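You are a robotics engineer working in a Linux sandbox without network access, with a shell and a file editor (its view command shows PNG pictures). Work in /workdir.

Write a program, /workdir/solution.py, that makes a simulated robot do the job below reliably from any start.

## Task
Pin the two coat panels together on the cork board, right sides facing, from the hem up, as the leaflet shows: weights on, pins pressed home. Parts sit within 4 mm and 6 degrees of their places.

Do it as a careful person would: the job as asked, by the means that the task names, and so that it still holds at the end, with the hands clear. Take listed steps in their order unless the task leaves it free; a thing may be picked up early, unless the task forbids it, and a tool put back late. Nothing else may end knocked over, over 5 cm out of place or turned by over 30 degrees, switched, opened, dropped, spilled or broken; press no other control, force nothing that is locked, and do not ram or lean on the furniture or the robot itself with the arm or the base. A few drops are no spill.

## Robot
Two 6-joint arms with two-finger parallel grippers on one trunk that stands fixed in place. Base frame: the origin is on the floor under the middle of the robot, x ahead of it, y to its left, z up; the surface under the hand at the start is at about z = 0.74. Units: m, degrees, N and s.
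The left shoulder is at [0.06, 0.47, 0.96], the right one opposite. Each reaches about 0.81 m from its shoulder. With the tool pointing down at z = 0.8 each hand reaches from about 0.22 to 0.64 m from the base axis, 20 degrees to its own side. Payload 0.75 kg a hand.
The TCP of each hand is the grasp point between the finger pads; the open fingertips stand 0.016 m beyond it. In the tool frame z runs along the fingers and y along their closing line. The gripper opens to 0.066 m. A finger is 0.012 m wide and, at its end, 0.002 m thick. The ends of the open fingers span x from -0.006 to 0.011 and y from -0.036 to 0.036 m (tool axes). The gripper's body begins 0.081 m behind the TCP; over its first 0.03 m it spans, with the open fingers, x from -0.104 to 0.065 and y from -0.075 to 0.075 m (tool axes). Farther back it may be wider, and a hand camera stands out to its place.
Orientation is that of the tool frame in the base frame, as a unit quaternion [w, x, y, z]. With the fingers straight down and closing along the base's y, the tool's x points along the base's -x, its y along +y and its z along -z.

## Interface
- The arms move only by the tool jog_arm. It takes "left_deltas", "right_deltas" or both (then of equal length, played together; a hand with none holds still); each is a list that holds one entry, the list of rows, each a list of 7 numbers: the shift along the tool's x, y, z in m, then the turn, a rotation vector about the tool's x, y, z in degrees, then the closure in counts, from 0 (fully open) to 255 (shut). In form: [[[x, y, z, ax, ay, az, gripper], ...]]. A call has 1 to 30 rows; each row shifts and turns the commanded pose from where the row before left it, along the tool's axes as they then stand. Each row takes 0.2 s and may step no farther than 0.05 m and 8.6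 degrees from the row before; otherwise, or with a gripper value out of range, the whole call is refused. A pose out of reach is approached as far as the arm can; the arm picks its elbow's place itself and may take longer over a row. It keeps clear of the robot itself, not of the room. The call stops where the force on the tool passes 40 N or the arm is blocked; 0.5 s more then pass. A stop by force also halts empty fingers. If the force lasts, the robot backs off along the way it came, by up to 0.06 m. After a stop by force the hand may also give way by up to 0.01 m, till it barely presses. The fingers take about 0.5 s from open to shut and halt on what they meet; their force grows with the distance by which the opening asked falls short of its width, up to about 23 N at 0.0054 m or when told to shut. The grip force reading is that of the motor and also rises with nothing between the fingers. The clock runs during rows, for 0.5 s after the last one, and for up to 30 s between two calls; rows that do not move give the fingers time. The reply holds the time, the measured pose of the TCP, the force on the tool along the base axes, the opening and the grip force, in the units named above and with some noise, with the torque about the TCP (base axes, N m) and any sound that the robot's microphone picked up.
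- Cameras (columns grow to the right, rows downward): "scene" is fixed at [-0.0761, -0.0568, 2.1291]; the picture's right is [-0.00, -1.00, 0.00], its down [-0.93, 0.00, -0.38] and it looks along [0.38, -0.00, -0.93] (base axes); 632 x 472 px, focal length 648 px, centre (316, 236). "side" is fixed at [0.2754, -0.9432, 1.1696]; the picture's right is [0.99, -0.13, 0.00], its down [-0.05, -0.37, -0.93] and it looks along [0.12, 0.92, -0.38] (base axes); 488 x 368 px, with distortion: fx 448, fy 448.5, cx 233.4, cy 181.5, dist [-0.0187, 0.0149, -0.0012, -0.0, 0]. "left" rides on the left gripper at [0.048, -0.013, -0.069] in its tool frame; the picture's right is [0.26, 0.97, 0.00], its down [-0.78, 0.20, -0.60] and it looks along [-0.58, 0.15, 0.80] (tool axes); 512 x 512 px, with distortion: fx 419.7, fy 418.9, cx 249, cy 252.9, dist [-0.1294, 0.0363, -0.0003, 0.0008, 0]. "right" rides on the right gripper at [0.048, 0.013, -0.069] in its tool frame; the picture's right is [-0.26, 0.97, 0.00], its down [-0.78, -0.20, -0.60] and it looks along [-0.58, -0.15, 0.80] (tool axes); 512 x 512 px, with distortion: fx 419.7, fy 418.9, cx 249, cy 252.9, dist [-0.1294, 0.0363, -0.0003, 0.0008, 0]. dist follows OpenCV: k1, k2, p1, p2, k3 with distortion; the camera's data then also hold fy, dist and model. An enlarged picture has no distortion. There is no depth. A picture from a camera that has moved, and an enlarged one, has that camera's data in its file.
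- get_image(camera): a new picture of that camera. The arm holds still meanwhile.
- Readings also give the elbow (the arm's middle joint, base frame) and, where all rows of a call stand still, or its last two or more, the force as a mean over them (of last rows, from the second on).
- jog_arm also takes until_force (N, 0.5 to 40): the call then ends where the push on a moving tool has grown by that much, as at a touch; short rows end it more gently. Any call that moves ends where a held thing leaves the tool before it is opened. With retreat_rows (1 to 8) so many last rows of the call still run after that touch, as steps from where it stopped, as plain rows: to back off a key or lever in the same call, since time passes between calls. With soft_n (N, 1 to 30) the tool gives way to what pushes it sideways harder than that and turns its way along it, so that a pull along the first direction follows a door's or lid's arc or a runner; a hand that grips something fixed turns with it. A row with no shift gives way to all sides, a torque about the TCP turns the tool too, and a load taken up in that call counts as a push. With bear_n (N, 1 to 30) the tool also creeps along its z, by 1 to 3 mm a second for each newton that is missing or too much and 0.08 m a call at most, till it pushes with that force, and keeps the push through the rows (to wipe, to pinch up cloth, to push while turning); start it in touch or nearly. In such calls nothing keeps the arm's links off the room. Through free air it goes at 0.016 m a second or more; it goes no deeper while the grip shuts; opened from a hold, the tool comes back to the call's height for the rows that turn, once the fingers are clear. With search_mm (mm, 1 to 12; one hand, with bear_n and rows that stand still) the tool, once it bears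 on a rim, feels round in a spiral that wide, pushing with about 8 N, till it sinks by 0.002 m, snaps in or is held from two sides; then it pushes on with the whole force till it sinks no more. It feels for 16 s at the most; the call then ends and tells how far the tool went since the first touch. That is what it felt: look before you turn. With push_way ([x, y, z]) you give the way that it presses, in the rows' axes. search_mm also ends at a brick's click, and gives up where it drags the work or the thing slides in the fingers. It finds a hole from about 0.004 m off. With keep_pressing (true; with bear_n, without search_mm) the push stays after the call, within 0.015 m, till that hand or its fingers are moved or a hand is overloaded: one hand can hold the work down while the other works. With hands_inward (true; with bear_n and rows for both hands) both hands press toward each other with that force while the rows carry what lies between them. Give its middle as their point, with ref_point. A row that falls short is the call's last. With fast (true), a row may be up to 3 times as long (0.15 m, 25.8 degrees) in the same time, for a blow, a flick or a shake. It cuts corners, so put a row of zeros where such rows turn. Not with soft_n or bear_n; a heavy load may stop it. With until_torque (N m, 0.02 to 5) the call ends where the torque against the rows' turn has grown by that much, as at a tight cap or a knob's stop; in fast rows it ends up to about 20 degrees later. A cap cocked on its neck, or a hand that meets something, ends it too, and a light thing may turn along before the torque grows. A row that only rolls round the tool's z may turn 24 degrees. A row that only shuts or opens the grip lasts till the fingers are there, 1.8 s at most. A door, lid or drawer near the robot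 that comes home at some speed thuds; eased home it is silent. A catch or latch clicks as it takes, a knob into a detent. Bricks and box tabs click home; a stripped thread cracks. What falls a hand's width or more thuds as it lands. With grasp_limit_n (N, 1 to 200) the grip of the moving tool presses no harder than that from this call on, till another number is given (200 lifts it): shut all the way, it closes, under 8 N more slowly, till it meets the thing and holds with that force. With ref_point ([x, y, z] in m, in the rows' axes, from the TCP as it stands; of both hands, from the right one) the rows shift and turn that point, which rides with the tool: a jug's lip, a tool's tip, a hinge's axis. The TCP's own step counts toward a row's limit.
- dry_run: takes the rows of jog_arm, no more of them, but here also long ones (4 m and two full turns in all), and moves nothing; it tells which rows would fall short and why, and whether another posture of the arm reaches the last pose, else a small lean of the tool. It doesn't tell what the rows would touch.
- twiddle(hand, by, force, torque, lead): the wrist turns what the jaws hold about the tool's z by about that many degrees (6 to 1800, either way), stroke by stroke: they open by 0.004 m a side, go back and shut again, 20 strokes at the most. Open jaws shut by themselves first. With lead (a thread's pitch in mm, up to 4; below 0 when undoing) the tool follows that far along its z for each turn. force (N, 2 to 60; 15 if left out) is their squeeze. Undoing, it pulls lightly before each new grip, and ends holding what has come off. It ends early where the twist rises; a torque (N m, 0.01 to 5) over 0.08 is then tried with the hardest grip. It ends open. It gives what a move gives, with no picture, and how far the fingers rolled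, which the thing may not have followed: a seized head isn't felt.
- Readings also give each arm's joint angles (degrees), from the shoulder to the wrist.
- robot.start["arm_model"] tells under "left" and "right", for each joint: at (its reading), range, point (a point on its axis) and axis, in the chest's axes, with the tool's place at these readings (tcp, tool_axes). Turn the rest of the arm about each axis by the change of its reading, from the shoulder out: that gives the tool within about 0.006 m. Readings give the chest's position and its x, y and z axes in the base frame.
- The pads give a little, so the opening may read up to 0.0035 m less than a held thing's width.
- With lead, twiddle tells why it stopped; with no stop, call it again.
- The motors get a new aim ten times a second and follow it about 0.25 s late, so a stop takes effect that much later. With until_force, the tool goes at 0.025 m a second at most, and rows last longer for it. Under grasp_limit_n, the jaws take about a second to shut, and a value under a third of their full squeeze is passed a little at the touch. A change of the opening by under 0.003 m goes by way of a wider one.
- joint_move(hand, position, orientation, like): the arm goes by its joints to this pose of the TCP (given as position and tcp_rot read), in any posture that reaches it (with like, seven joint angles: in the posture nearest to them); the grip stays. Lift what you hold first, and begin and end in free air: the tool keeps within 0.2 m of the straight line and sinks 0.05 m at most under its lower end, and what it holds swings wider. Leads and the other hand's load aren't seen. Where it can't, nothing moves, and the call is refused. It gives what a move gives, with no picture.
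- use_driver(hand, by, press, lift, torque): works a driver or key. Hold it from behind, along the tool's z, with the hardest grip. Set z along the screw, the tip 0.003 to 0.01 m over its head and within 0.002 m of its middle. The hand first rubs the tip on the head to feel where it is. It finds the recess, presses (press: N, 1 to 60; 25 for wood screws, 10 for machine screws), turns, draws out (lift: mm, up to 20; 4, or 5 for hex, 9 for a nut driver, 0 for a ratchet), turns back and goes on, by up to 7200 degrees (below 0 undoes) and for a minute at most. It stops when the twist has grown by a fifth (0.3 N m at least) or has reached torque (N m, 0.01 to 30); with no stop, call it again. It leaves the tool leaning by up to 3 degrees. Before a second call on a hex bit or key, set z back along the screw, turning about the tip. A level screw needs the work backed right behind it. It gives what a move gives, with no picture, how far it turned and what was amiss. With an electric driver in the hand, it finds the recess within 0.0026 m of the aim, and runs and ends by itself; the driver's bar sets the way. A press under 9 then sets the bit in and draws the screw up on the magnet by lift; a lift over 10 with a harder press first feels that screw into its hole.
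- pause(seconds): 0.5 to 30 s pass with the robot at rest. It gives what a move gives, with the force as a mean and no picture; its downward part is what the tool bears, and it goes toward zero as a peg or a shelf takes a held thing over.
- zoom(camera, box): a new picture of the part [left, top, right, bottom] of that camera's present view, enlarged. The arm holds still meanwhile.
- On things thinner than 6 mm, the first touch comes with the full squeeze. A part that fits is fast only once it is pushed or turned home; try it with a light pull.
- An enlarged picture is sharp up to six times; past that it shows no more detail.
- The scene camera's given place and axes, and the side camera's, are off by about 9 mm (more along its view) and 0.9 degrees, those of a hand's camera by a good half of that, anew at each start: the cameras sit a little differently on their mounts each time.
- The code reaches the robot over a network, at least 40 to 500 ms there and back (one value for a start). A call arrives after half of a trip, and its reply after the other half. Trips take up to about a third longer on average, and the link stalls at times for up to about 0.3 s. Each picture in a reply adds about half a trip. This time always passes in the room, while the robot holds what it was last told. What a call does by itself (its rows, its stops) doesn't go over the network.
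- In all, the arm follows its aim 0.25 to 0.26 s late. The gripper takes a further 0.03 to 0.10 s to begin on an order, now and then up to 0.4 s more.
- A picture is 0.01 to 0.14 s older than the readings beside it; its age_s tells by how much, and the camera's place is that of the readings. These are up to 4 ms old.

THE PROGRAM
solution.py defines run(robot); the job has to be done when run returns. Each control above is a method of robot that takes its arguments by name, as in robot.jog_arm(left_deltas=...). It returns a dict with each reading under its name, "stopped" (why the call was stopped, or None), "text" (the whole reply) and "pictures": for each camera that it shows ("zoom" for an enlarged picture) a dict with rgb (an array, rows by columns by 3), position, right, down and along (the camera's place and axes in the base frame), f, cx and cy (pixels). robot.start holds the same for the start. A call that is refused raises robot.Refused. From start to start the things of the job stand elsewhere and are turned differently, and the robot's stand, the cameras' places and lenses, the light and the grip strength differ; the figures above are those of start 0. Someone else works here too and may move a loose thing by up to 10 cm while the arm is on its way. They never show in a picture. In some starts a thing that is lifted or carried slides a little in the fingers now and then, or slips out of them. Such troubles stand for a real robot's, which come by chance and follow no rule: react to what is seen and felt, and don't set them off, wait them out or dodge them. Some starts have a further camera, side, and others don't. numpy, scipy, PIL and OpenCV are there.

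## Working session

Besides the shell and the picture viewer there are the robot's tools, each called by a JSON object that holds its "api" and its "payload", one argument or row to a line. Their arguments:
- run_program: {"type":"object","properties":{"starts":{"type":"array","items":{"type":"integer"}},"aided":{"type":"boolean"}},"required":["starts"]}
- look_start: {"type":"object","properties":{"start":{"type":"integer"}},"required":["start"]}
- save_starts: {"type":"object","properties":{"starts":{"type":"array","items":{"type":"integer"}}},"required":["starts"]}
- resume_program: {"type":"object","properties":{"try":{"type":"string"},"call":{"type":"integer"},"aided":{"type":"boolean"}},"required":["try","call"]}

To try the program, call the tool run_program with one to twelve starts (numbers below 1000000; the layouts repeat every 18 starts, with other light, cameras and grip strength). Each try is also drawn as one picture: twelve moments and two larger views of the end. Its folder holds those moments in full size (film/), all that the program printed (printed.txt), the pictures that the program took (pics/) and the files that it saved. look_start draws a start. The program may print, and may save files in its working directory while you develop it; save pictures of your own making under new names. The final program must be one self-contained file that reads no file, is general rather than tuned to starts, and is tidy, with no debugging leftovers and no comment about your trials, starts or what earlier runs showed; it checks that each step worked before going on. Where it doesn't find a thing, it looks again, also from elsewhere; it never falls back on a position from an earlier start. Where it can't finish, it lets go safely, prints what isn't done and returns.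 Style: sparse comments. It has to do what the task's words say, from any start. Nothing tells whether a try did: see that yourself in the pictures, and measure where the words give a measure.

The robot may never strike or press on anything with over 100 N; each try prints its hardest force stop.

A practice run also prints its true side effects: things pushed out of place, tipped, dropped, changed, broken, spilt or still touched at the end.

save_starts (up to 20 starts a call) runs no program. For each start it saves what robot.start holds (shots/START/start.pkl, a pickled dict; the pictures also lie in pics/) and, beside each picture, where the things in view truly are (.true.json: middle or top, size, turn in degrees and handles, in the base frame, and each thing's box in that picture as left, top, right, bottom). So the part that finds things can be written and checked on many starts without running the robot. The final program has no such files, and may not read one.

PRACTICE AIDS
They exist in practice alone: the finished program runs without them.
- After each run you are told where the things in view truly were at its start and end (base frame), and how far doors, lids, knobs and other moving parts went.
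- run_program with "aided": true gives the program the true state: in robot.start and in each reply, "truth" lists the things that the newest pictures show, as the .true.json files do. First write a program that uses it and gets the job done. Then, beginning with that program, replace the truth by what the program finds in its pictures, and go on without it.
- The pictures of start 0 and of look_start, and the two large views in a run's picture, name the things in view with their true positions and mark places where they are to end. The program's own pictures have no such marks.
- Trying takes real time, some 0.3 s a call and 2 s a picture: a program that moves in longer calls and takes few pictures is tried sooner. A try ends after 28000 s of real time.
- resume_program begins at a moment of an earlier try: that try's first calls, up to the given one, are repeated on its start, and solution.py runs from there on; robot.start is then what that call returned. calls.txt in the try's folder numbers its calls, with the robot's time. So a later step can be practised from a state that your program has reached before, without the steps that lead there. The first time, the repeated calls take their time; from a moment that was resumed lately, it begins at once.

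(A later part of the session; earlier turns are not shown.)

{"api": "run_program", "payload": {
  "starts": [100,85,81,77,73,93,84,86,89,80,87,76],
  "aided": true
}}

```text
start 100: the program ran to its end; ended at 1531 s after 634 calls; force stops 0; side effects: none; picture: runs/058_start100/film.png
truly, at the start (base frame, m): trial side panel middle [0.493, 0.176, 0.764], turned -90.0 degrees; trial front panel middle [0.493, -0.229, 0.764], turned 90.0 degrees; brass cloth weight middle [0.451, 0.377, 0.765], turned 78.0 degrees; brass cloth weight middle [0.575, 0.283, 0.765], turned -176.0 degrees; push pin middle [0.373, -0.312, 0.754], turned -102.0 degrees; push pin middle [0.316, -0.383, 0.754], turned -131.0 degrees; push pin middle [0.434, -0.332, 0.763], turned -180.0 degrees; push pin middle [0.405, -0.472, 0.754], turned 60.0 degrees; push pin middle [0.48, -0.353, 0.768], turned -90.0 degrees; push pin middle [0.492, -0.494, 0.754], turned -1.0 degrees; push pin middle [0.53, -0.353, 0.768], turned -90.0 degrees; push pin middle [0.521, -0.471, 0.755], turned -69.0 degrees; push pin middle [0.602, -0.324, 0.754], turned -108.0 degrees; pinning board middle [0.49, -0.04, 0.761], turned -90.0 degrees; seam kit board middle [0.49, -0.04, 0.752], turned -90.0 degrees
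truly, at the end (base frame, m): trial side panel middle [0.494, -0.039, 0.766], turned -90.0 degrees; trial front panel middle [0.494, -0.068, 0.768], turned -90.0 degrees; brass cloth weight middle [0.375, -0.015, 0.783], turned 27.0 degrees; brass cloth weight middle [0.438, -0.024, 0.783], turned 152.0 degrees; push pin middle [0.603, -0.066, 0.772], turned 171.0 degrees; push pin middle [0.455, -0.077, 0.772], turned 31.0 degrees; push pin middle [0.544, -0.067, 0.772], turned 58.0 degrees; push pin middle [0.395, -0.086, 0.772], turned 155.0 degrees; push pin middle [0.365, -0.091, 0.772], turned -148.0 degrees; push pin middle [0.573, -0.07, 0.772], turned 144.0 degrees; push pin middle [0.425, -0.082, 0.772], turned -38.0 degrees; push pin middle [0.514, -0.068, 0.772], turned 168.0 degrees; push pin middle [0.484, -0.071, 0.773], turned 165.0 degrees
Setback: the right hand missed the white pin.
Setback: the white pin was stuck in the block.

start 85: the program ran to its end; ended at 1095 s after 550 calls; force stops 0; side effects: none; picture: runs/058_start85/film.png
truly, at the start (base frame, m): trial side panel middle [0.443, 0.276, 0.764], turned -90.0 degrees; trial front panel middle [0.443, -0.129, 0.764], turned 90.0 degrees; brass cloth weight middle [0.409, 0.445, 0.765], turned 49.0 degrees; brass cloth weight middle [0.543, 0.395, 0.765], turned -60.0 degrees; push pin middle [0.292, -0.275, 0.754], turned -90.0 degrees; push pin middle [0.279, -0.301, 0.754], turned 75.0 degrees; push pin middle [0.38, -0.253, 0.768], turned -90.0 degrees; push pin middle [0.362, -0.329, 0.755], turned -120.0 degrees; push pin middle [0.421, -0.223, 0.754], turned -87.0 degrees; push pin middle [0.438, -0.381, 0.754], turned -118.0 degrees; push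 pin middle [0.48, -0.253, 0.768], turned -90.0 degrees; push pin middle [0.476, -0.349, 0.754], turned 96.0 degrees; push pin middle [0.566, -0.227, 0.754], turned -140.0 degrees; pinning board middle [0.44, 0.06, 0.761], turned -90.0 degrees; seam kit board middle [0.44, 0.06, 0.752], turned -90.0 degrees
truly, at the end (base frame, m): trial side panel middle [0.442, 0.061, 0.766], turned -90.0 degrees; trial front panel middle [0.442, 0.032, 0.768], turned -90.0 degrees; brass cloth weight middle [0.388, 0.077, 0.783], turned 0.0 degrees; brass cloth weight middle [0.325, 0.086, 0.783], turned -139.0 degrees; push pin middle [0.432, 0.028, 0.772], turned -158.0 degrees; push pin middle [0.492, 0.032, 0.772], turned 140.0 degrees; push pin middle [0.373, 0.018, 0.773], turned 178.0 degrees; push pin middle [0.521, 0.03, 0.772], turned 167.0 degrees; push pin middle [0.551, 0.034, 0.773], turned -164.0 degrees; push pin middle [0.462, 0.032, 0.772], turned 137.0 degrees; push pin middle [0.343, 0.014, 0.772], turned -48.0 degrees; push pin middle [0.402, 0.023, 0.773], turned 136.0 degrees; push pin middle [0.313, 0.009, 0.773], turned -177.0 degrees

start 81: the program ran to its end; ended at 1210 s after 560 calls; force stops 0; side effects: none; picture: runs/058_start81/film.png
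truly, at the start (base frame, m): trial side panel middle [0.493, 0.226, 0.764], turned -90.0 degrees; trial front panel middle [0.493, -0.179, 0.764], turned 90.0 degrees; brass cloth weight middle [0.373, 0.416, 0.765], turned 146.0 degrees; brass cloth weight middle [0.55, 0.362, 0.765], turned 50.0 degrees; push pin middle [0.378, -0.254, 0.755], turned -143.0 degrees; push pin middle [0.304, -0.34, 0.745], turned 171.0 degrees; push pin middle [0.422, -0.241, 0.755], turned 131.0 degrees; push pin middle [0.465, -0.382, 0.755], turned -54.0 degrees; push pin middle [0.452, -0.27, 0.755], turned 61.0 degrees; push pin middle [0.505, -0.348, 0.768], turned -90.0 degrees; push pin middle [0.53, -0.303, 0.768], turned -90.0 degrees; push pin middle [0.536, -0.378, 0.755], turned 115.0 degrees; push pin middle [0.56, -0.259, 0.755], turned 78.0 degrees; pinning board middle [0.49, 0.01, 0.761], turned -90.0 degrees; seam kit board middle [0.49, 0.01, 0.752], turned -90.0 degrees
truly, at the end (base frame, m): trial side panel middle [0.492, 0.011, 0.766], turned -90.0 degrees; trial front panel middle [0.492, -0.017, 0.768], turned -90.0 degrees; brass cloth weight middle [0.438, 0.026, 0.783], turned 95.0 degrees; brass cloth weight middle [0.375, 0.035, 0.783], turned 8.0 degrees; push pin middle [0.363, -0.041, 0.772], turned 123.0 degrees; push pin middle [0.572, -0.02, 0.772], turned 9.0 degrees; push pin middle [0.453, -0.027, 0.772], turned 157.0 degrees; push pin middle [0.512, -0.018, 0.772], turned 168.0 degrees; push pin middle [0.601, -0.017, 0.773], turned 169.0 degrees; push pin middle [0.423, -0.032, 0.773], turned -48.0 degrees; push pin middle [0.393, -0.036, 0.772], turned -40.0 degrees; push pin middle [0.542, -0.018, 0.772], turned 143.0 degrees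; push pin middle [0.482, -0.022, 0.772], turned 167.0 degrees

start 77: the program ran to its end; ended at 1922 s after 813 calls; force stops 0; side effects: none; picture: runs/058_start77/film.png
truly, at the start (base frame, m): trial side panel middle [0.543, 0.226, 0.764], turned -90.0 degrees; trial front panel middle [0.543, -0.179, 0.764], turned 90.0 degrees; brass cloth weight middle [0.451, 0.337, 0.765], turned 60.0 degrees; brass cloth weight middle [0.623, 0.464, 0.761], turned -56.0 degrees; push pin middle [0.463, -0.241, 0.754], turned 39.0 degrees; push pin middle [0.412, -0.386, 0.754], turned 172.0 degrees; push pin middle [0.493, -0.277, 0.754], turned -108.0 degrees; push pin middle [0.486, -0.386, 0.754], turned -23.0 degrees; push pin middle [0.53, -0.303, 0.768], turned -90.0 degrees; push pin middle [0.591, -0.405, 0.754], turned -34.0 degrees; push pin middle [0.634, -0.288, 0.769], turned 117.0 degrees; push pin middle [0.659, -0.407, 0.754], turned -26.0 degrees; push pin middle [0.667, -0.249, 0.754], turned -166.0 degrees; pinning board middle [0.54, 0.01, 0.761], turned -90.0 degrees; seam kit board middle [0.54, 0.01, 0.752], turned -90.0 degrees
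truly, at the end (base frame, m): trial side panel middle [0.538, 0.011, 0.766], turned -90.0 degrees; trial front panel middle [0.538, -0.018, 0.77], turned -89.0 degrees; brass cloth weight middle [0.42, 0.036, 0.783], turned 28.0 degrees; brass cloth weight middle [0.485, 0.025, 0.783], turned 161.0 degrees; push pin middle [0.462, -0.241, 0.755], turned 38.0 degrees; push pin middle [0.411, -0.386, 0.755], turned 172.0 degrees; push pin middle [0.492, -0.277, 0.755], turned -108.0 degrees; push pin middle [0.485, -0.386, 0.755], turned -23.0 degrees; push pin middle [0.41, -0.041, 0.777], turned -115.0 degrees; push pin middle [0.59, -0.406, 0.755], turned -34.0 degrees; push pin middle [0.632, -0.283, 0.768], turned 110.0 degrees; push pin middle [0.44, -0.036, 0.776], turned 168.0 degrees; push pin middle [0.667, -0.249, 0.755], turned -166.0 degrees
Setback: the red pin does not go home.
Setback: the red pin does not go home.
Setback: the red pin does not go home.
Setback: the red pin does not go home.
Setback: the red pin does not go home.
Setback: the pin slipped.
Setback: the white pin does not go home.
Setback: the white pin does not go home.
Setback: the white pin does not go home.
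Setback: the white pin does not go home.
Setback: the white pin does not go home.
Setback: the white pin does not go home.
Setback: the white pin does not go home.
Setback: the white pin does not go home.

start 73: the program ran to its end; ended at 1282 s after 617 calls; force stops 0; side effects: none; picture: runs/058_start73/film.png
truly, at the start (base frame, m): trial side panel middle [0.543, 0.276, 0.764], turned -90.0 degrees; trial front panel middle [0.543, -0.129, 0.764], turned 90.0 degrees; brass cloth weight middle [0.504, 0.384, 0.765], turned 87.0 degrees; brass cloth weight middle [0.642, 0.473, 0.765], turned -106.0 degrees; push pin middle [0.407, -0.273, 0.768], turned 72.0 degrees; push pin middle [0.464, -0.363, 0.754], turned -92.0 degrees; push pin middle [0.48, -0.253, 0.768], turned -90.0 degrees; push pin middle [0.478, -0.334, 0.754], turned -19.0 degrees; push pin middle [0.53, -0.253, 0.768], turned -90.0 degrees; push pin middle [0.574, -0.368, 0.754], turned 61.0 degrees; push pin middle [0.576, -0.282, 0.769], turned 73.0 degrees; push pin middle [0.655, -0.368, 0.754], turned 104.0 degrees; push pin middle [0.667, -0.263, 0.754], turned -91.0 degrees; pinning board middle [0.54, 0.06, 0.761], turned -90.0 degrees; seam kit board middle [0.54, 0.06, 0.752], turned -90.0 degrees
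truly, at the end (base frame, m): trial side panel middle [0.542, 0.06, 0.766], turned -90.0 degrees; trial front panel middle [0.543, 0.032, 0.768], turned -90.0 degrees; brass cloth weight middle [0.425, 0.084, 0.783], turned 49.0 degrees; brass cloth weight middle [0.488, 0.073, 0.783], turned -148.0 degrees; push pin middle [0.532, 0.028, 0.773], turned -40.0 degrees; push pin middle [0.503, 0.023, 0.772], turned 173.0 degrees; push pin middle [0.443, 0.013, 0.772], turned -54.0 degrees; push pin middle [0.473, 0.018, 0.772], turned 171.0 degrees; push pin middle [0.413, 0.009, 0.773], turned -62.0 degrees; push pin middle [0.592, 0.032, 0.772], turned 121.0 degrees; push pin middle [0.562, 0.032, 0.772], turned -44.0 degrees; push pin middle [0.622, 0.029, 0.772], turned 18.0 degrees; push pin middle [0.651, 0.033, 0.772], turned -50.0 degrees
Setback: the white pin was stuck in the block.

start 93: the program ran to its end; ended at 1202 s after 579 calls; force stops 0; side effects: none; picture: runs/058_start93/film.png
truly, at the start (base frame, m): trial side panel middle [0.543, 0.226, 0.764], turned -90.0 degrees; trial front panel middle [0.543, -0.179, 0.764], turned 90.0 degrees; brass cloth weight middle [0.495, 0.41, 0.765], turned -112.0 degrees; brass cloth weight middle [0.568, 0.44, 0.765], turned 150.0 degrees; push pin middle [0.459, -0.273, 0.754], turned -109.0 degrees; push pin middle [0.455, -0.348, 0.768], turned -90.0 degrees; push pin middle [0.505, -0.252, 0.754], turned -113.0 degrees; push pin middle [0.526, -0.361, 0.768], turned -107.0 degrees; push pin middle [0.555, -0.266, 0.754], turned -137.0 degrees; push pin middle [0.555, -0.348, 0.768], turned -90.0 degrees; push pin middle [0.58, -0.303, 0.768], turned -90.0 degrees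; push pin middle [0.678, -0.4, 0.754], turned -138.0 degrees; push pin middle [0.598, -0.248, 0.754], turned 92.0 degrees; pinning board middle [0.54, 0.01, 0.761], turned -90.0 degrees; seam kit board middle [0.54, 0.01, 0.752], turned -90.0 degrees
truly, at the end (base frame, m): trial side panel middle [0.539, 0.009, 0.766], turned -90.0 degrees; trial front panel middle [0.539, -0.02, 0.768], turned -90.0 degrees; brass cloth weight middle [0.422, 0.034, 0.783], turned -157.0 degrees; brass cloth weight middle [0.484, 0.025, 0.783], turned 108.0 degrees; push pin middle [0.529, -0.023, 0.772], turned 163.0 degrees; push pin middle [0.559, -0.02, 0.772], turned 172.0 degrees; push pin middle [0.589, -0.02, 0.772], turned 166.0 degrees; push pin middle [0.648, -0.018, 0.772], turned 130.0 degrees
Setback: the weight is not on its ring.
Setback: the white pin was stuck in the block.

start 84: the program ran to its end; ended at 1835 s after 740 calls; force stops 0; side effects: none; picture: runs/058_start84/film.png
truly, at the start (base frame, m): trial side panel middle [0.443, 0.176, 0.764], turned -90.0 degrees; trial front panel middle [0.443, -0.229, 0.764], turned 90.0 degrees; brass cloth weight middle [0.369, 0.411, 0.762], turned -138.0 degrees; brass cloth weight middle [0.479, 0.418, 0.76], turned 115.0 degrees; push pin middle [0.301, -0.339, 0.754], turned 5.0 degrees; push pin middle [0.366, -0.44, 0.755], turned 6.0 degrees; push pin middle [0.389, -0.324, 0.754], turned -89.0 degrees; push pin middle [0.426, -0.38, 0.769], turned -116.0 degrees; push pin middle [0.45, -0.286, 0.754], turned 96.0 degrees; push pin middle [0.455, -0.398, 0.768], turned -90.0 degrees; push pin middle [0.569, -0.286, 0.754], turned -123.0 degrees; push pin middle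 [0.55, -0.452, 0.754], turned 63.0 degrees; push pin middle [0.61, -0.319, 0.755], turned 25.0 degrees; pinning board middle [0.44, -0.04, 0.761], turned -90.0 degrees; seam kit board middle [0.44, -0.04, 0.752], turned -90.0 degrees
truly, at the end (base frame, m): trial side panel middle [0.443, -0.039, 0.766], turned -90.0 degrees; trial front panel middle [0.443, -0.068, 0.768], turned -90.0 degrees; brass cloth weight middle [0.39, -0.023, 0.783], turned 79.0 degrees; brass cloth weight middle [0.326, -0.014, 0.783], turned -24.0 degrees; push pin middle [0.553, -0.066, 0.772], turned 171.0 degrees; push pin middle [0.344, -0.086, 0.772], turned 156.0 degrees; push pin middle [0.523, -0.07, 0.773], turned -175.0 degrees; push pin middle [0.493, -0.068, 0.772], turned 132.0 degrees; push pin middle [0.315, -0.091, 0.773], turned 143.0 degrees; push pin middle [0.374, -0.082, 0.772], turned -159.0 degrees; push pin middle [0.404, -0.077, 0.772], turned 174.0 degrees; push pin middle [0.463, -0.068, 0.772], turned 137.0 degrees; push pin middle [0.434, -0.072, 0.772], turned 140.0 degrees
Setback: the weight is not on its ring.
Setback: the weight is not on its ring.
Setback: the white pin slipped.
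Setback: the white pin was stuck in the block.

start 86: the program ran to its end; ended at 1254 s after 567 calls; force stops 0; side effects: none; picture: runs/058_start86/film.png
truly, at the start (base frame, m): trial side panel middle [0.443, 0.276, 0.764], turned -90.0 degrees; trial front panel middle [0.443, -0.129, 0.764], turned 90.0 degrees; brass cloth weight middle [0.388, 0.458, 0.765], turned 127.0 degrees; brass cloth weight middle [0.459, 0.457, 0.765], turned -79.0 degrees; push pin middle [0.293, -0.28, 0.754], turned 90.0 degrees; push pin middle [0.358, -0.366, 0.754], turned 18.0 degrees; push pin middle [0.38, -0.253, 0.768], turned -90.0 degrees; push pin middle [0.432, -0.34, 0.754], turned -6.0 degrees; push pin middle [0.418, -0.208, 0.754], turned 119.0 degrees; push pin middle [0.471, -0.325, 0.754], turned -58.0 degrees; push pin middle [0.477, -0.234, 0.768], turned -79.0 degrees; push pin middle [0.575, -0.335, 0.755], turned -30.0 degrees; push pin middle [0.515, -0.223, 0.754], turned 119.0 degrees; pinning board middle [0.44, 0.06, 0.761], turned -90.0 degrees; seam kit board middle [0.44, 0.06, 0.752], turned -90.0 degrees
truly, at the end (base frame, m): trial side panel middle [0.443, 0.061, 0.766], turned -90.0 degrees; trial front panel middle [0.443, 0.032, 0.768], turned -90.0 degrees; brass cloth weight middle [0.388, 0.076, 0.783], turned 79.0 degrees; brass cloth weight middle [0.325, 0.084, 0.783], turned -133.0 degrees
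Setback: the weight is not on its ring.

start 89: the program ran to its end; ended at 1324 s after 626 calls; force stops 0; side effects: none; picture: runs/058_start89/film.png
truly, at the start (base frame, m): trial side panel middle [0.443, 0.276, 0.764], turned -90.0 degrees; trial front panel middle [0.443, -0.129, 0.764], turned 90.0 degrees; brass cloth weight middle [0.381, 0.512, 0.761], turned -91.0 degrees; brass cloth weight middle [0.518, 0.386, 0.765], turned 139.0 degrees; push pin middle [0.301, -0.239, 0.754], turned -26.0 degrees; push pin middle [0.363, -0.344, 0.754], turned -61.0 degrees; push pin middle [0.377, -0.219, 0.754], turned -16.0 degrees; push pin middle [0.45, -0.37, 0.754], turned -102.0 degrees; push pin middle [0.426, -0.273, 0.768], turned 17.0 degrees; push pin middle [0.497, -0.358, 0.754], turned -143.0 degrees; push pin middle [0.48, -0.253, 0.768], turned -90.0 degrees; push pin middle [0.566, -0.363, 0.754], turned -37.0 degrees; push pin middle [0.584, -0.223, 0.754], turned 111.0 degrees; pinning board middle [0.44, 0.06, 0.761], turned -90.0 degrees; seam kit board middle [0.44, 0.06, 0.752], turned -90.0 degrees
truly, at the end (base frame, m): trial side panel middle [0.442, 0.061, 0.766], turned -90.0 degrees; trial front panel middle [0.442, 0.032, 0.768], turned -90.0 degrees; brass cloth weight middle [0.39, 0.075, 0.783], turned 124.0 degrees; brass cloth weight middle [0.327, 0.086, 0.783], turned 82.0 degrees; push pin middle [0.552, 0.034, 0.772], turned -174.0 degrees; push pin middle [0.492, 0.033, 0.772], turned 168.0 degrees; push pin middle [0.522, 0.03, 0.772], turned -174.0 degrees; push pin middle [0.462, 0.032, 0.772], turned 165.0 degrees; push pin middle [0.314, 0.009, 0.772], turned -118.0 degrees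; push pin middle [0.373, 0.019, 0.772], turned 166.0 degrees; push pin middle [0.343, 0.014, 0.772], turned -55.0 degrees; push pin middle [0.403, 0.023, 0.773], turned 168.0 degrees; push pin middle [0.433, 0.029, 0.772], turned 139.0 degrees
Setback: the red pin was stuck in the block.

start 80: the program ran to its end; ended at 1797 s after 846 calls; force stops 0; side effects: none; picture: runs/058_start80/film.png
truly, at the start (base frame, m): trial side panel middle [0.493, 0.226, 0.764], turned -90.0 degrees; trial front panel middle [0.493, -0.179, 0.764], turned 90.0 degrees; brass cloth weight middle [0.401, 0.347, 0.765], turned 125.0 degrees; brass cloth weight middle [0.513, 0.385, 0.765], turned 86.0 degrees; push pin middle [0.333, -0.3, 0.754], turned -126.0 degrees; push pin middle [0.404, -0.428, 0.754], turned 109.0 degrees; push pin middle [0.405, -0.271, 0.754], turned -98.0 degrees; push pin middle [0.451, -0.449, 0.745], turned 141.0 degrees; push pin middle [0.446, -0.266, 0.754], turned -120.0 degrees; push pin middle [0.509, -0.42, 0.754], turned -126.0 degrees; push pin middle [0.509, -0.26, 0.755], turned -169.0 degrees; push pin middle [0.545, -0.41, 0.754], turned 146.0 degrees; push pin middle [0.634, -0.278, 0.754], turned -39.0 degrees; pinning board middle [0.49, 0.01, 0.761], turned -90.0 degrees; seam kit board middle [0.49, 0.01, 0.752], turned -90.0 degrees
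truly, at the end (base frame, m): trial side panel middle [0.495, 0.013, 0.766], turned -90.0 degrees; trial front panel middle [0.493, -0.016, 0.77], turned -90.0 degrees; brass cloth weight middle [0.438, 0.028, 0.783], turned -164.0 degrees; brass cloth weight middle [0.378, 0.037, 0.783], turned 43.0 degrees; push pin middle [0.604, -0.015, 0.772], turned 164.0 degrees; push pin middle [0.395, -0.035, 0.777], turned 137.0 degrees; push pin middle [0.514, -0.016, 0.774], turned 15.0 degrees; push pin middle [0.365, -0.039, 0.778], turned 154.0 degrees; push pin middle [0.455, -0.025, 0.775], turned 170.0 degrees; push pin middle [0.425, -0.03, 0.776], turned 169.0 degrees; push pin middle [0.544, -0.016, 0.774], turned 98.0 degrees; push pin middle [0.484, -0.02, 0.775], turned 163.0 degrees
Setback: the brass weight is not where it was.
Setback: the red pin does not go home.
Setback: the white pin does not go home.

start 87: the program ran to its end; ended at 381 s after 231 calls; force stops 0; side effects: none; picture: runs/058_start87/film.png
truly, at the start (base frame, m): trial side panel middle [0.443, 0.126, 0.764], turned -90.0 degrees; trial front panel middle [0.443, -0.279, 0.764], turned 90.0 degrees; brass cloth weight middle [0.358, 0.28, 0.765], turned 141.0 degrees; brass cloth weight middle [0.54, 0.251, 0.765], turned 17.0 degrees; push pin middle [0.316, -0.347, 0.755], turned 59.0 degrees; push pin middle [0.355, -0.448, 0.768], turned -90.0 degrees; push pin middle [0.38, -0.403, 0.768], turned -90.0 degrees; push pin middle [0.422, -0.479, 0.755], turned 92.0 degrees; push pin middle [0.415, -0.355, 0.755], turned -40.0 degrees; push pin middle [0.455, -0.448, 0.768], turned -90.0 degrees; push pin middle [0.573, -0.405, 0.755], turned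 66.0 degrees; push pin middle [0.565, -0.445, 0.755], turned -126.0 degrees; push pin middle [0.679, -0.36, 0.746], turned -1.0 degrees; pinning board middle [0.44, -0.09, 0.761], turned -90.0 degrees; seam kit board middle [0.44, -0.09, 0.752], turned -90.0 degrees
truly, at the end (base frame, m): trial side panel middle [0.443, -0.089, 0.766], turned -90.0 degrees; trial front panel middle [0.448, -0.073, 0.768], turned -90.0 degrees; brass cloth weight middle [0.358, 0.28, 0.765], turned 141.0 degrees; brass cloth weight middle [0.54, 0.251, 0.765], turned 17.0 degrees; push pin middle [0.316, -0.346, 0.755], turned 59.0 degrees; push pin middle [0.355, -0.448, 0.768], turned -90.0 degrees; push pin middle [0.38, -0.403, 0.768], turned -90.0 degrees; push pin middle [0.422, -0.478, 0.755], turned 92.0 degrees; push pin middle [0.414, -0.355, 0.755], turned -40.0 degrees; push pin middle [0.455, -0.448, 0.768], turned -90.0 degrees; push pin middle [0.573, -0.404, 0.755], turned 66.0 degrees; push pin middle [0.565, -0.444, 0.755], turned -126.0 degrees; push pin middle [0.679, -0.36, 0.746], turned -1.0 degrees
Setback: there is no way to lay the narrow panel down.
Setback: the narrow panel is not in sight.
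Setback: the narrow panel is not in sight.
Setback: the narrow panel is not in sight.
Setback: the narrow panel is not in sight.
Setback: the narrow panel is not in sight.
Setback: the narrow panel is not in sight.
Setback: the narrow panel is not in sight.
Setback: the narrow panel is not in sight.

start 76: the program ran to its end; ended at 1218 s after 637 calls; force stops 0; side effects: none; picture: runs/058_start76/film.png
truly, at the start (base frame, m): trial side panel middle [0.443, 0.176, 0.764], turned -90.0 degrees; trial front panel middle [0.443, -0.229, 0.764], turned 90.0 degrees; brass cloth weight middle [0.326, 0.38, 0.765], turned -171.0 degrees; brass cloth weight middle [0.514, 0.362, 0.765], turned -71.0 degrees; push pin middle [0.3, -0.337, 0.755], turned 174.0 degrees; push pin middle [0.349, -0.489, 0.745], turned 56.0 degrees; push pin middle [0.367, -0.319, 0.755], turned -115.0 degrees; push pin middle [0.423, -0.446, 0.755], turned 52.0 degrees; push pin middle [0.406, -0.3, 0.755], turned 154.0 degrees; push pin middle [0.471, -0.441, 0.755], turned -33.0 degrees; push pin middle [0.513, -0.306, 0.755], turned -25.0 degrees; push pin middle [0.508, -0.456, 0.755], turned -172.0 degrees; push pin middle [0.557, -0.367, 0.754], turned 2.0 degrees; seam kit board middle [0.44, -0.04, 0.752], turned -90.0 degrees; pinning board middle [0.44, -0.04, 0.761], turned -90.0 degrees
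truly, at the end (base frame, m): trial side panel middle [0.443, -0.04, 0.766], turned -90.0 degrees; trial front panel middle [0.443, -0.069, 0.768], turned -90.0 degrees; brass cloth weight middle [0.39, -0.025, 0.783], turned -93.0 degrees; brass cloth weight middle [0.326, -0.016, 0.783], turned -120.0 degrees; push pin middle [0.433, -0.072, 0.772], turned 170.0 degrees; push pin middle [0.463, -0.069, 0.772], turned -135.0 degrees; push pin middle [0.493, -0.068, 0.773], turned 160.0 degrees; push pin middle [0.344, -0.087, 0.772], turned 157.0 degrees; push pin middle [0.314, -0.091, 0.772], turned 84.0 degrees; push pin middle [0.404, -0.077, 0.772], turned 150.0 degrees; push pin middle [0.523, -0.071, 0.773], turned 123.0 degrees; push pin middle [0.374, -0.082, 0.772], turned 174.0 degrees; push pin middle [0.552, -0.067, 0.772], turned 139.0 degrees
Setback: the white pin is not where it was.
Setback: there is no way to put the white pin down.
```

```bash
cd /workdir && for d in runs/058*; do echo $d $(grep END $d/log.txt | cut -c1-40); done; for s in 86 93; do grep TRUTH runs/058_start$s/log.txt | tail -1 | tr -s ' ' | cut -c1-420; done;  awk '{ if ($6 > $2+5 && $8>13 && $8<78) print }' tmp/lean.txt; wc -l tmp/lean.txt; for s in 77 80; do echo == $s; grep -E "narrow panel|wide panel|push |shift|let go|STEP" runs/058_start$s/log.txt | tr -s ' ' | sed -E 's/^\[([0-9]+) [0-9\/]+\]/\1/; s/\[ /[/g; s/ \]/]/g' | sed -n '/STEP 4/,/STEP 8/p' | head -28 | cut -c1-110; done
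```

```text
runs/058_start100 [620 3800/346] END True snaps 9
runs/058_start73 [599 3660/272] END True snaps 9
runs/058_start76 [620 3394/381] END True snaps 9
runs/058_start77 [806 4411/614] END False snaps 0
runs/058_start80 [835 4865/411] END True snaps 3
runs/058_start81 [543 3311/280] END True snaps 9
runs/058_start84 [721 4891/509] END True snaps 9
runs/058_start85 [534 3362/265] END True snaps 9
runs/058_start86 [560 3471/288] END True snaps 9
runs/058_start87 [229 784/107] END False snaps 0
runs/058_start89 [605 3412/333] END True snaps 9
runs/058_start93 [572 3585/354] END True snaps 9
[560 3471/288] TRUTH side [ 3 1 14] 0/0 front [ 3 -28 16] 0/0 b[ 0 0 31]/0 b[ 0 -1 31]/0
[572 3585/354] TRUTH side [-1 -1 14] 0/0 front [ -1 -30 16] 0/0 b[-3 -1 31]/0 b[-4 -1 31]/0 p[-4 -2 20]/0 p[-4 -2 20]/0 p[-4 -2 20]/0 p[-4 -2 20]/1
77 tmp/lean.txt
== 77
96 STEP 4 lay the wide panel True clock 222.8
96 cheapest turn the narrow panel over 2.972
117 cheapest lay the narrow panel down 1.067
123 let go at [-1.4 -1.1 2.2] [0.1 -0.2 -0.]
130 narrow panel 0.903 [-7.1 0.4 3.1] [-0. 1.2 1.3]
130 wide panel 0.967 [0.2 0.3 0.] [-0. -0. 0.]
130 cheapest carry the narrow panel 0.968
138 cheapest lay the narrow panel down 0.136
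144 let go at [-2.8 -0.7 -0.7] [0.1 0. 0.4]
150 narrow panel 0.913 [-1.7 -0.3 -0.] [0. 0. 0.3]
150 wide panel 0.991 [1.2 1.4 -0.] [0. 0. -0.1]
150 push left [-1.83 35.16 18.11] [-6.52 29.23 18.11] 25.0
161 narrow panel 0.91 [-2. -0.2 -0.] [-0. 0. 0.3]
161 wide panel 0.981 [0.1 0.4 -0.] [0. 0. 0.1]
161 shift right 0.04 [-24.1 -25. 17.3] [-8.1 147.8 2.3]
170 let go at [-1.8 -0.2 2.6] [0.1 -0.3 0.1]
176 narrow panel 0.937 [-0.6 -0.2 -0.] [0. 0. 0.1]
176 wide panel 0.99 [0.1 0.4 -0.] [0. 0. 0.1]
176 STEP 5 lay the narrow panel True clock 415.2
192 STEP 6 set weight 1 True clock 453.4
209 STEP 7 set weight 2 True clock 497.0
213 narrow panel 0.917 [-0.6 -0.2 -0.] [0. 0. 0.1]
213 wide panel 0.99 [0.3 0.4 -0.] [0. 0. 0.1]
283 narrow panel 0.902 [-0.7 -0.4 -0.] [0. 0. 0.2]
283 wide panel 0.983 [0. 0.4 0.] [-0. -0. 0.1]
320 narrow panel 0.918 [-0.7 -0.4 -0.] [0. 0. 0.2]
320 wide panel 0.984 [-0. 0.3 -0.] [-0. 0. 0.1]
357 narrow panel 0.918 [-0.7 -0.4 -0.] [0. 0. 0.2]
== 80
77 STEP 4 lay the wide panel True clock 172.4
77 cheapest turn the narrow panel over 1.791
98 cheapest lay the narrow panel down 0.25
104 let go at [-2.8 -1.9 1.5] [-0.2 -0.3 -0.1]
110 narrow panel 0.853 [-3.3 -1.6 3.] [0. 1.2 -0.2]
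110 wide panel 1.0 [0.4 0.1 -0.] [-0. 0. 0.1]
110 cheapest carry the narrow panel 0.933
118 cheapest lay the narrow panel down 0.114
123 let go at [-2.5 -0.2 1.3] [0.2 -0.2 -0.]
128 narrow panel 0.967 [-1.5 1.2 -0.] [-0. 0. -0.2]
128 wide panel 1.0 [0.7 0.4 -0.] [-0. 0. 0.2]
128 push right [-28.59 4.65 20.11] [-26.22 -1.73 20.11] 25.0
137 narrow panel 0.963 [-1.4 0.1 -0.] [-0. 0. 0.2]
137 wide panel 1.0 [0.7 0.1 -0.] [-0. 0. 0.1]
137 push left [17.02 2.29 21.21] [19.37 -2.95 21.21] 40.0
144 narrow panel 0.926 [-1.2 0.3 -0.] [0. 0. 0.3]
144 wide panel 1.0 [0.7 0.7 -0.] [-0. 0. 0.]
144 push left [35.41 2.77 21.21] [37.61 -2.79 21.21] 40.0
150 narrow panel 0.956 [-1.2 0.2 -0.] [0. 0. 0.2]
150 wide panel 0.989 [0.8 0.8 -0.] [-0. 0. 0.1]
150 push left [17.23 2.34 21.21] [19.58 -2.88 21.21] 40.0
156 narrow panel 0.956 [-1. 0.2 -0.] [-0. 0. 0.2]
156 wide panel 1.0 [0.7 0.4 -0.] [-0. 0. 0.]
156 STEP 5 lay the narrow panel True clock 339.4
173 STEP 6 set weight 1 True clock 373.0
190 narrow panel 0.916 [-1. 0.1 -0.] [0. 0. 0.2]
190 wide panel 0.99 [0.7 0.4 -0.] [-0. 0. 0.]
206 STEP 7 set weight 2 True clock 459.3
```

```bash
cd /workdir && W=150 ./R 058_start77 96 176 "fix|cheapest|seen|board|dump|starts|shown|loose"; echo; W=150 ./R 058_start80 77 128 "fix|cheapest|seen|board|dump|starts|shown|loose"; for d in runs/05[068]*; do echo $(basename $d) $(grep -E "narrow panel|let go|STEP|miss" $d/log.txt | tr -s ' ' | sed -E 's/^\[([0-9]+) [0-9\/]+\]//; s/\[ /[/g; s/ \]/]/g' | sed -n '/STEP 4/,/STEP 5/p' | grep -v cheapest | awk '/miss/{n++; if(n==3) print $1,$3,$4,$5} /let go/{if(!a++) print $4,$5,$6} /narrow panel [01]/{if(!b++) print "->",$4,$5,$6}'); done
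```

```text
96 wide panel 0.902 [-0.1 -0.3 0.] [0. -0. 0.]
96 STEP 4 lay the wide panel True clock 222.8
96 turn right [-1.3 -22.6 -10.2] [-30.4 -1.3 -172.6] [-70.6 -30.3 9.6] [-169. -9.8 -54.9] [-153.4 -2. 211.2] [-89.4 11.8 -11.8]
100 glance 0.956 [1.8 -0.4 -0.6] [-0.2 -0.1 0.5]
101 r miss [0.4 0.6 0.5] 0.3 F [4 4 0] o 47.9
104 glance 0.969 [-0.1 1.2 -0.6] [-0.1 0.2 0.]
105 REFUSED joint_move it found no way there; nothing moved
109 glance 0.832 [0.4 0.2 0.5] [0.4 0. -0.1]
111 glance 0.892 [-0.4 -0.3 0.3] [0.1 -0.5 0.]
112 l miss [-0.4 -0.1 -0.2] 0.2 F [0 0 -1] o 60.8
117 glance 0.806 [1.3 -1.3 -0.] [0. -0.5 -0.7]
117 REFUSED joint_move it found no way there; nothing moved
120 glance 0.563 [-2.6 -0.6 -3.2] [-0.2 4.3 -0.6]
121 l miss [1.1 0.3 2.3] 0.4 F [3 -5 0] o 43.3
122 l miss [0.6 0.9 2.4] 0.3 F [1 -1 0] o 43.3
123 l miss [0.6 -0.1 1.9] 0.2 F [-1 5 0] o 43.3
123 let go at [-1.4 -1.1 2.2] [0.1 -0.2 -0.]
130 narrow panel 0.903 [-7.1 0.4 3.1] [-0. 1.2 1.3]
130 wide panel 0.967 [0.2 0.3 0.] [-0. -0. 0.]
130 carry right 0.042 [-41.3 -26.9 13.2] [-8.8 159.8 1.5]
134 glance 0.921 [-0.4 -0.1 -0.3] [-0.2 -0.1 0.1]
135 r miss [0.1 -0.9 0.8] 0.0 F [-2 -4 -1] o 52.4
138 glance 0.871 [0.3 -0.9 0.2] [-1.6 -0.1 -0.4]
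141 glance 0.851 [0. -0. 0.2] [0.4 0. -0.1]
142 r miss [0.5 1.1 3.1] 0.3 F [-6 -6 0] o 41.8
143 r miss [0.1 1.4 -0.1] 0.3 F [2 2 0] o 41.8
144 r miss [-0.6 0.1 -0.7] 0.4 F [0 0 -1] o 41.8
144 let go at [-2.8 -0.7 -0.7] [0.1 0. 0.4]
150 narrow panel 0.913 [-1.7 -0.3 -0.] [0. 0. 0.3]
150 wide panel 0.991 [1.2 1.4 -0.] [0. 0. -0.1]
150 push left [-1.83 35.16 18.11] [-6.52 29.23 18.11] 25.0
153 l miss [1.6 -1.3 3.6] 0.3 F [-7 7 0] o 0.0
154 l miss [2.9 -0.7 0.9] 0.4 F [4 -3 0] o 0.0
155 l miss [2. -0.6 0.9] 0.4 F [-3 4 1] o 0.0
156 l miss [2.2 -0.8 0.9] 0.6 F [3 -2 4] o 0.0
157 l miss [1.8 -0.6 1.] 0.5 F [1 1 2] o 0.0
161 narrow panel 0.91 [-2. -0.2 -0.] [-0. 0. 0.3]
161 wide panel 0.981 [0.1 0.4 -0.] [0. 0. 0.1]
161 shift right 0.04 [-24.1 -25. 17.3] [-8.1 147.8 2.3]
165 glance 0.972 [-1.2 -0.3 2.2] [-0.6 1. 0.1]
166 r miss [-1.6 -0.2 -0.5] 0.3 F [-3 -3 0] o 50.2
168 r miss [0.7 1.6 2.8] 0.5 F [3 3 0] o 39.5
169 r miss [0.7 1.1 2.2] 0.5 F [-1 -2 0] o 39.5
170 r miss [0.3 0.8 2.5] 0.3 F [5 7 0] o 39.5
170 let go at [-1.8 -0.2 2.6] [0.1 -0.3 0.1]
176 narrow panel 0.937 [-0.6 -0.2 -0.] [0. 0. 0.1]
176 wide panel 0.99 [0.1 0.4 -0.] [0. 0. 0.1]
176 STEP 5 lay the narrow panel True clock 415.2
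176 fetch left brass weight 0.158 tilt 0.0 h -8.0

77 wide panel 1.0 [-0.1 0.1 0.] [0. -0. -0.]
77 STEP 4 lay the wide panel True clock 172.4
77 turn right [-1.3 -22.6 -10.2] [-30.4 -1.3 -172.6] [-44.1 -27.2 13.8] [-8.1 147.8 2.3] [-108.4 -6.2 211.] [-90. -0. -0.]
81 glance 0.989 [-0. -0. -0.6] [-0.3 -0.2 0.1]
82 r miss [1. -0.5 0.3] 0.2 F [-2 -2 0] o 48.1
85 glance 0.972 [0.1 -1.2 -0.] [-0.2 -0. -0.3]
86 REFUSED joint_move it found no way there; nothing moved
90 glance 0.831 [-0.2 0.1 0.4] [0.9 0.1 -0.]
92 glance 0.817 [-0.6 -0.4 -1.2] [-1.2 0.5 0.2]
93 l miss [0.2 -0.1 0.4] 0.3 F [0 0 0] o 58.0
98 glance 0.839 [0.6 -1.1 0.1] [0.4 -0.1 -0.1]
98 REFUSED joint_move it found no way there; nothing moved
101 glance 0.914 [1. 0. 0.] [0.9 -0. 0.1]
102 l miss [0.4 0.6 0.3] 0.6 F [1 -2 1] o 42.1
103 l miss [2.3 -1.7 2.5] 0.3 F [3 -5 1] o 42.1
104 l miss [-0.8 -0.9 1.4] 0.4 F [2 -5 0] o 42.1
104 let go at [-2.8 -1.9 1.5] [-0.2 -0.3 -0.1]
110 narrow panel 0.853 [-3.3 -1.6 3.] [0. 1.2 -0.2]
110 wide panel 1.0 [0.4 0.1 -0.] [-0. 0. 0.1]
110 carry right 0.042 [-41.3 -26.9 13.2] [-8.8 159.8 1.5]
114 glance 0.816 [-0.8 -0.6 1.8] [-2.6 -0.4 0.2]
115 r miss [-1.4 0.2 0.7] 0.2 F [5 6 -1] o 52.4
118 glance 0.854 [0.1 0.4 -2.1] [-2.9 -0. -0.8]
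121 glance 0.814 [-0. 0.1 -0.3] [-0.5 -0. 0.]
122 r miss [-1.1 0.3 2.5] 0.2 F [-5 -5 0] o 42.1
123 r miss [-0.5 0.8 1.1] 0.2 F [-2 -3 -1] o 42.1
123 let go at [-2.5 -0.2 1.3] [0.2 -0.2 -0.]
128 narrow panel 0.967 [-1.5 1.2 -0.] [-0. 0. -0.2]
128 wide panel 1.0 [0.7 0.4 -0.] [-0. 0. 0.2]
128 push right [-28.59 4.65 20.11] [-26.22 -1.73 20.11] 25.0
050_start209 l [-0.7 0.8 0.3] [-1.9 -1.4 3.4] -> [-0.7 -3.5 0.]
050_start54 l [0.9 0.3 2.4] [0.8 0.8 1.5] -> [0. 15.7 0.]
050_start56 l [-0.3 -0.6 3.5] [-1.9 -0.1 2.4] -> [-3.4 0.2 3.6]
050_start59 l [0.3 -0.8 0.8] [-0.8 -0.6 1.3] -> [-1. -0.1 0.]
050_start60 l [1.5 -0. 3.4] [-2.6 -4.1 1.5] -> [-3.1 10.1 3.]
050_start61 l [1.1 -0.6 0.5] [-0.7 0.4 1.1] -> [0.5 -0.3 0.]
050_start63 l [0.4 0.2 0.9] [-1. -0.8 1.3] -> [-1.9 -0.1 0.]
050_start67 l [1. -0.4 0.6] [-1.7 0.1 1.8] -> [-3.2 -0.1 3.]
050_start68 l [0.1 -1.8 0.9] [-1.1 0.1 1.3] -> [-0. 0.1 0.]
050_start70 l [1.3 0.4 0.9] [-3.3 0. 1.4] -> [-5. -0.2 3.]
050_start71 l [-0.2 0.4 0.8] [0. 1.1 0.9] -> [0.4 3. 0.]
050_start75 l [0.7 0.8 1.2] [-1.3 -0.9 1.9] -> [-0.1 0. 0.]
056_start74 l [0.1 1.7 0.3] [-0.5 0.1 1.7] -> [0.3 0.8 0.]
056_start79 l [-0.1 -0.3 1.4] [-1.2 -1.3 1.3] -> [-0.4 0.4 0.]
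056_start82 l [0.9 -0.3 3.1] [-2. -1. 1.5] -> [-3.4 13.6 3.1]
056_start88 l [0.8 -0.6 1.7] [-0.7 0.6 1.1] -> [0.3 -1. 0.]
058_start100 l [-0.2 1.1 0.7] [-2.6 -2.6 1.5] -> [-4.1 6.1 3.]
058_start73 l [0.5 0.4 2.] [-2.1 -1.1 1.1] -> [-4.3 -0. 3.1]
058_start76 l [0.6 -0.1 0.6] [-0.1 -1.5 1.] -> [0. 15.6 0.]
058_start77 l [1.1 0.3 2.3] [-1.4 -1.1 2.2] -> [-7.1 0.4 3.1]
058_start80 l [0.4 0.6 0.3] [-2.8 -1.9 1.5] -> [-3.3 -1.6 3.]
058_start81 l [-0.1 0.3 1.3] [-0.7 -0.2 1.8] -> [-0.4 0.6 -0.]
058_start84 l [0.8 -0.3 1.] [-1.9 -1.1 1.1] -> [-3.4 23. 3.]
058_start85 l [2.2 -0.6 0.7] [-1.2 -0.6 1.] -> [-0.4 -0.1 0.]
058_start86 l [0.7 0. 0.4] [-0.3 0.7 1.6] -> [-0.5 -1.8 0.]
058_start87 -> [-64.7 80.3 0.5]
058_start89 l [0.9 0.5 1.1] [-0.7 -0.5 1.4] -> [-0.2 -0.1 0.]
058_start93 l [0.4 0.2 1.8] [0.3 -1. 1.5] -> [-0.3 -0.4 0.]
```

```bash
cd /workdir && W=150 ./R 058_start87 70 150 "fix|seen|board|dump|starts|shown|loose"; ./K 058_start77 110 143 3 0.8 glance
```

```text
79 wide panel 0.985 [-0.2 42.6 0.] [-0. -0. 0.]
79 push left [-21.41 80.54 18.11] [-27. 32.48 18.11] 25.0
80 cheapest get there with the left hand 0.112
82 l miss [1. -1.9 1.5] 0.5 F [-5 6 1] o 0.0
83 l miss [3.1 0. 2.4] 0.4 F [-4 11 1] o 0.0
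84 l miss [2.6 -2.4 2.4] 0.9 F [-2 5 2] o 0.0
90 wide panel 0.981 [-0.3 0.5 0.] [-0. -0. -0.]
90 STEP 4 lay the wide panel True clock 196.2
90 cheapest turn the narrow panel over 8.131
90 turn right [3.5 -22.2 -8.3] [-0. -0. -175.1] [-90.6 -32.4 9.6] [-169.1 -9.2 -55.] [-53.6 100.2 211.] [-89.4 11.8 -11.8]
91 cheapest get there with the right hand 0.068
94 glance 0.919 [-0.3 -0.5 -0.7] [-0.3 -0.2 0.]
95 r miss [0.5 -0.2 0.] 0.2 F [0 0 -1] o 48.0
98 glance 0.963 [0.4 -0.4 -0.4] [-0.5 0.2 -0.1]
99 cheapest get there with the right hand 0.225
100 REFUSED joint_move it found no way there; nothing moved
103 cheapest get there with the left hand 0.599
105 glance 0.844 [-0.1 0. 0.4] [1. 0.1 0.]
107 glance 0.943 [-0.7 -0.3 0.6] [-0.8 -1.3 0.]
108 l miss [-0. -1.2 -0.2] 0.2 F [2 -2 -2] o 62.2
113 glance 0.884 [1.4 -0.4 -1.5] [-1.9 -0. -0.4]
113 RAISED there is no way to lay the narrow panel down
113 FAILURE there is no way to lay the narrow panel down 
114 TRUTH side [3 1 14] 0/0 front [-51 100 237] -33/89 b[-82 370 13]/0 b[100 341 13]/0 p[-124 -256 3]/90 p[-85 -358 16]/0 p[-60 -313 16]/0 p[-18 -388 
115 cheapest get there with the left hand 0.944
116 REFUSED joint_move it found no way there; nothing moved
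135 narrow panel 0.191 [-64.7 80.3 0.5] [166.6 -31.3 2.9]
135 narrow panel 0.358 [10.2 0.5 -0.] [-15.5 179.3 -0.]
135 narrow panel 0.216 [-178.2 -266.5 -27.] [0. 0. -92.9]
135 RAISED the narrow panel is not in sight
135 FAILURE the narrow panel is not in sight 
136 TRUTH side [3 1 14] 0/0 front [8 17 16] 0/0 b[-82 370 13]/0 b[100 341 13]/0 p[-124 -256 3]/90 p[-85 -358 16]/0 p[-60 -313 16]/0 p[-18 -388 3]/90 p
147 narrow panel 0.374 [10.1 2.9 0.] [-15.6 179.3 -0.]
147 narrow panel 0.227 [-178.5 -257.2 -27.] [0. 0. -93.1]
147 RAISED the narrow panel is not in sight
147 FAILURE the narrow panel is not in sight 
148 TRUTH side [3 1 14] 0/0 front [8 17 16] 0/0 b[-82 370 13]/0 b[100 341 13]/0 p[-124 -256 3]/90 p[-85 -358 16]/0 p[-60 -313 16]/0 p[-18 -388 3]/90 p
```

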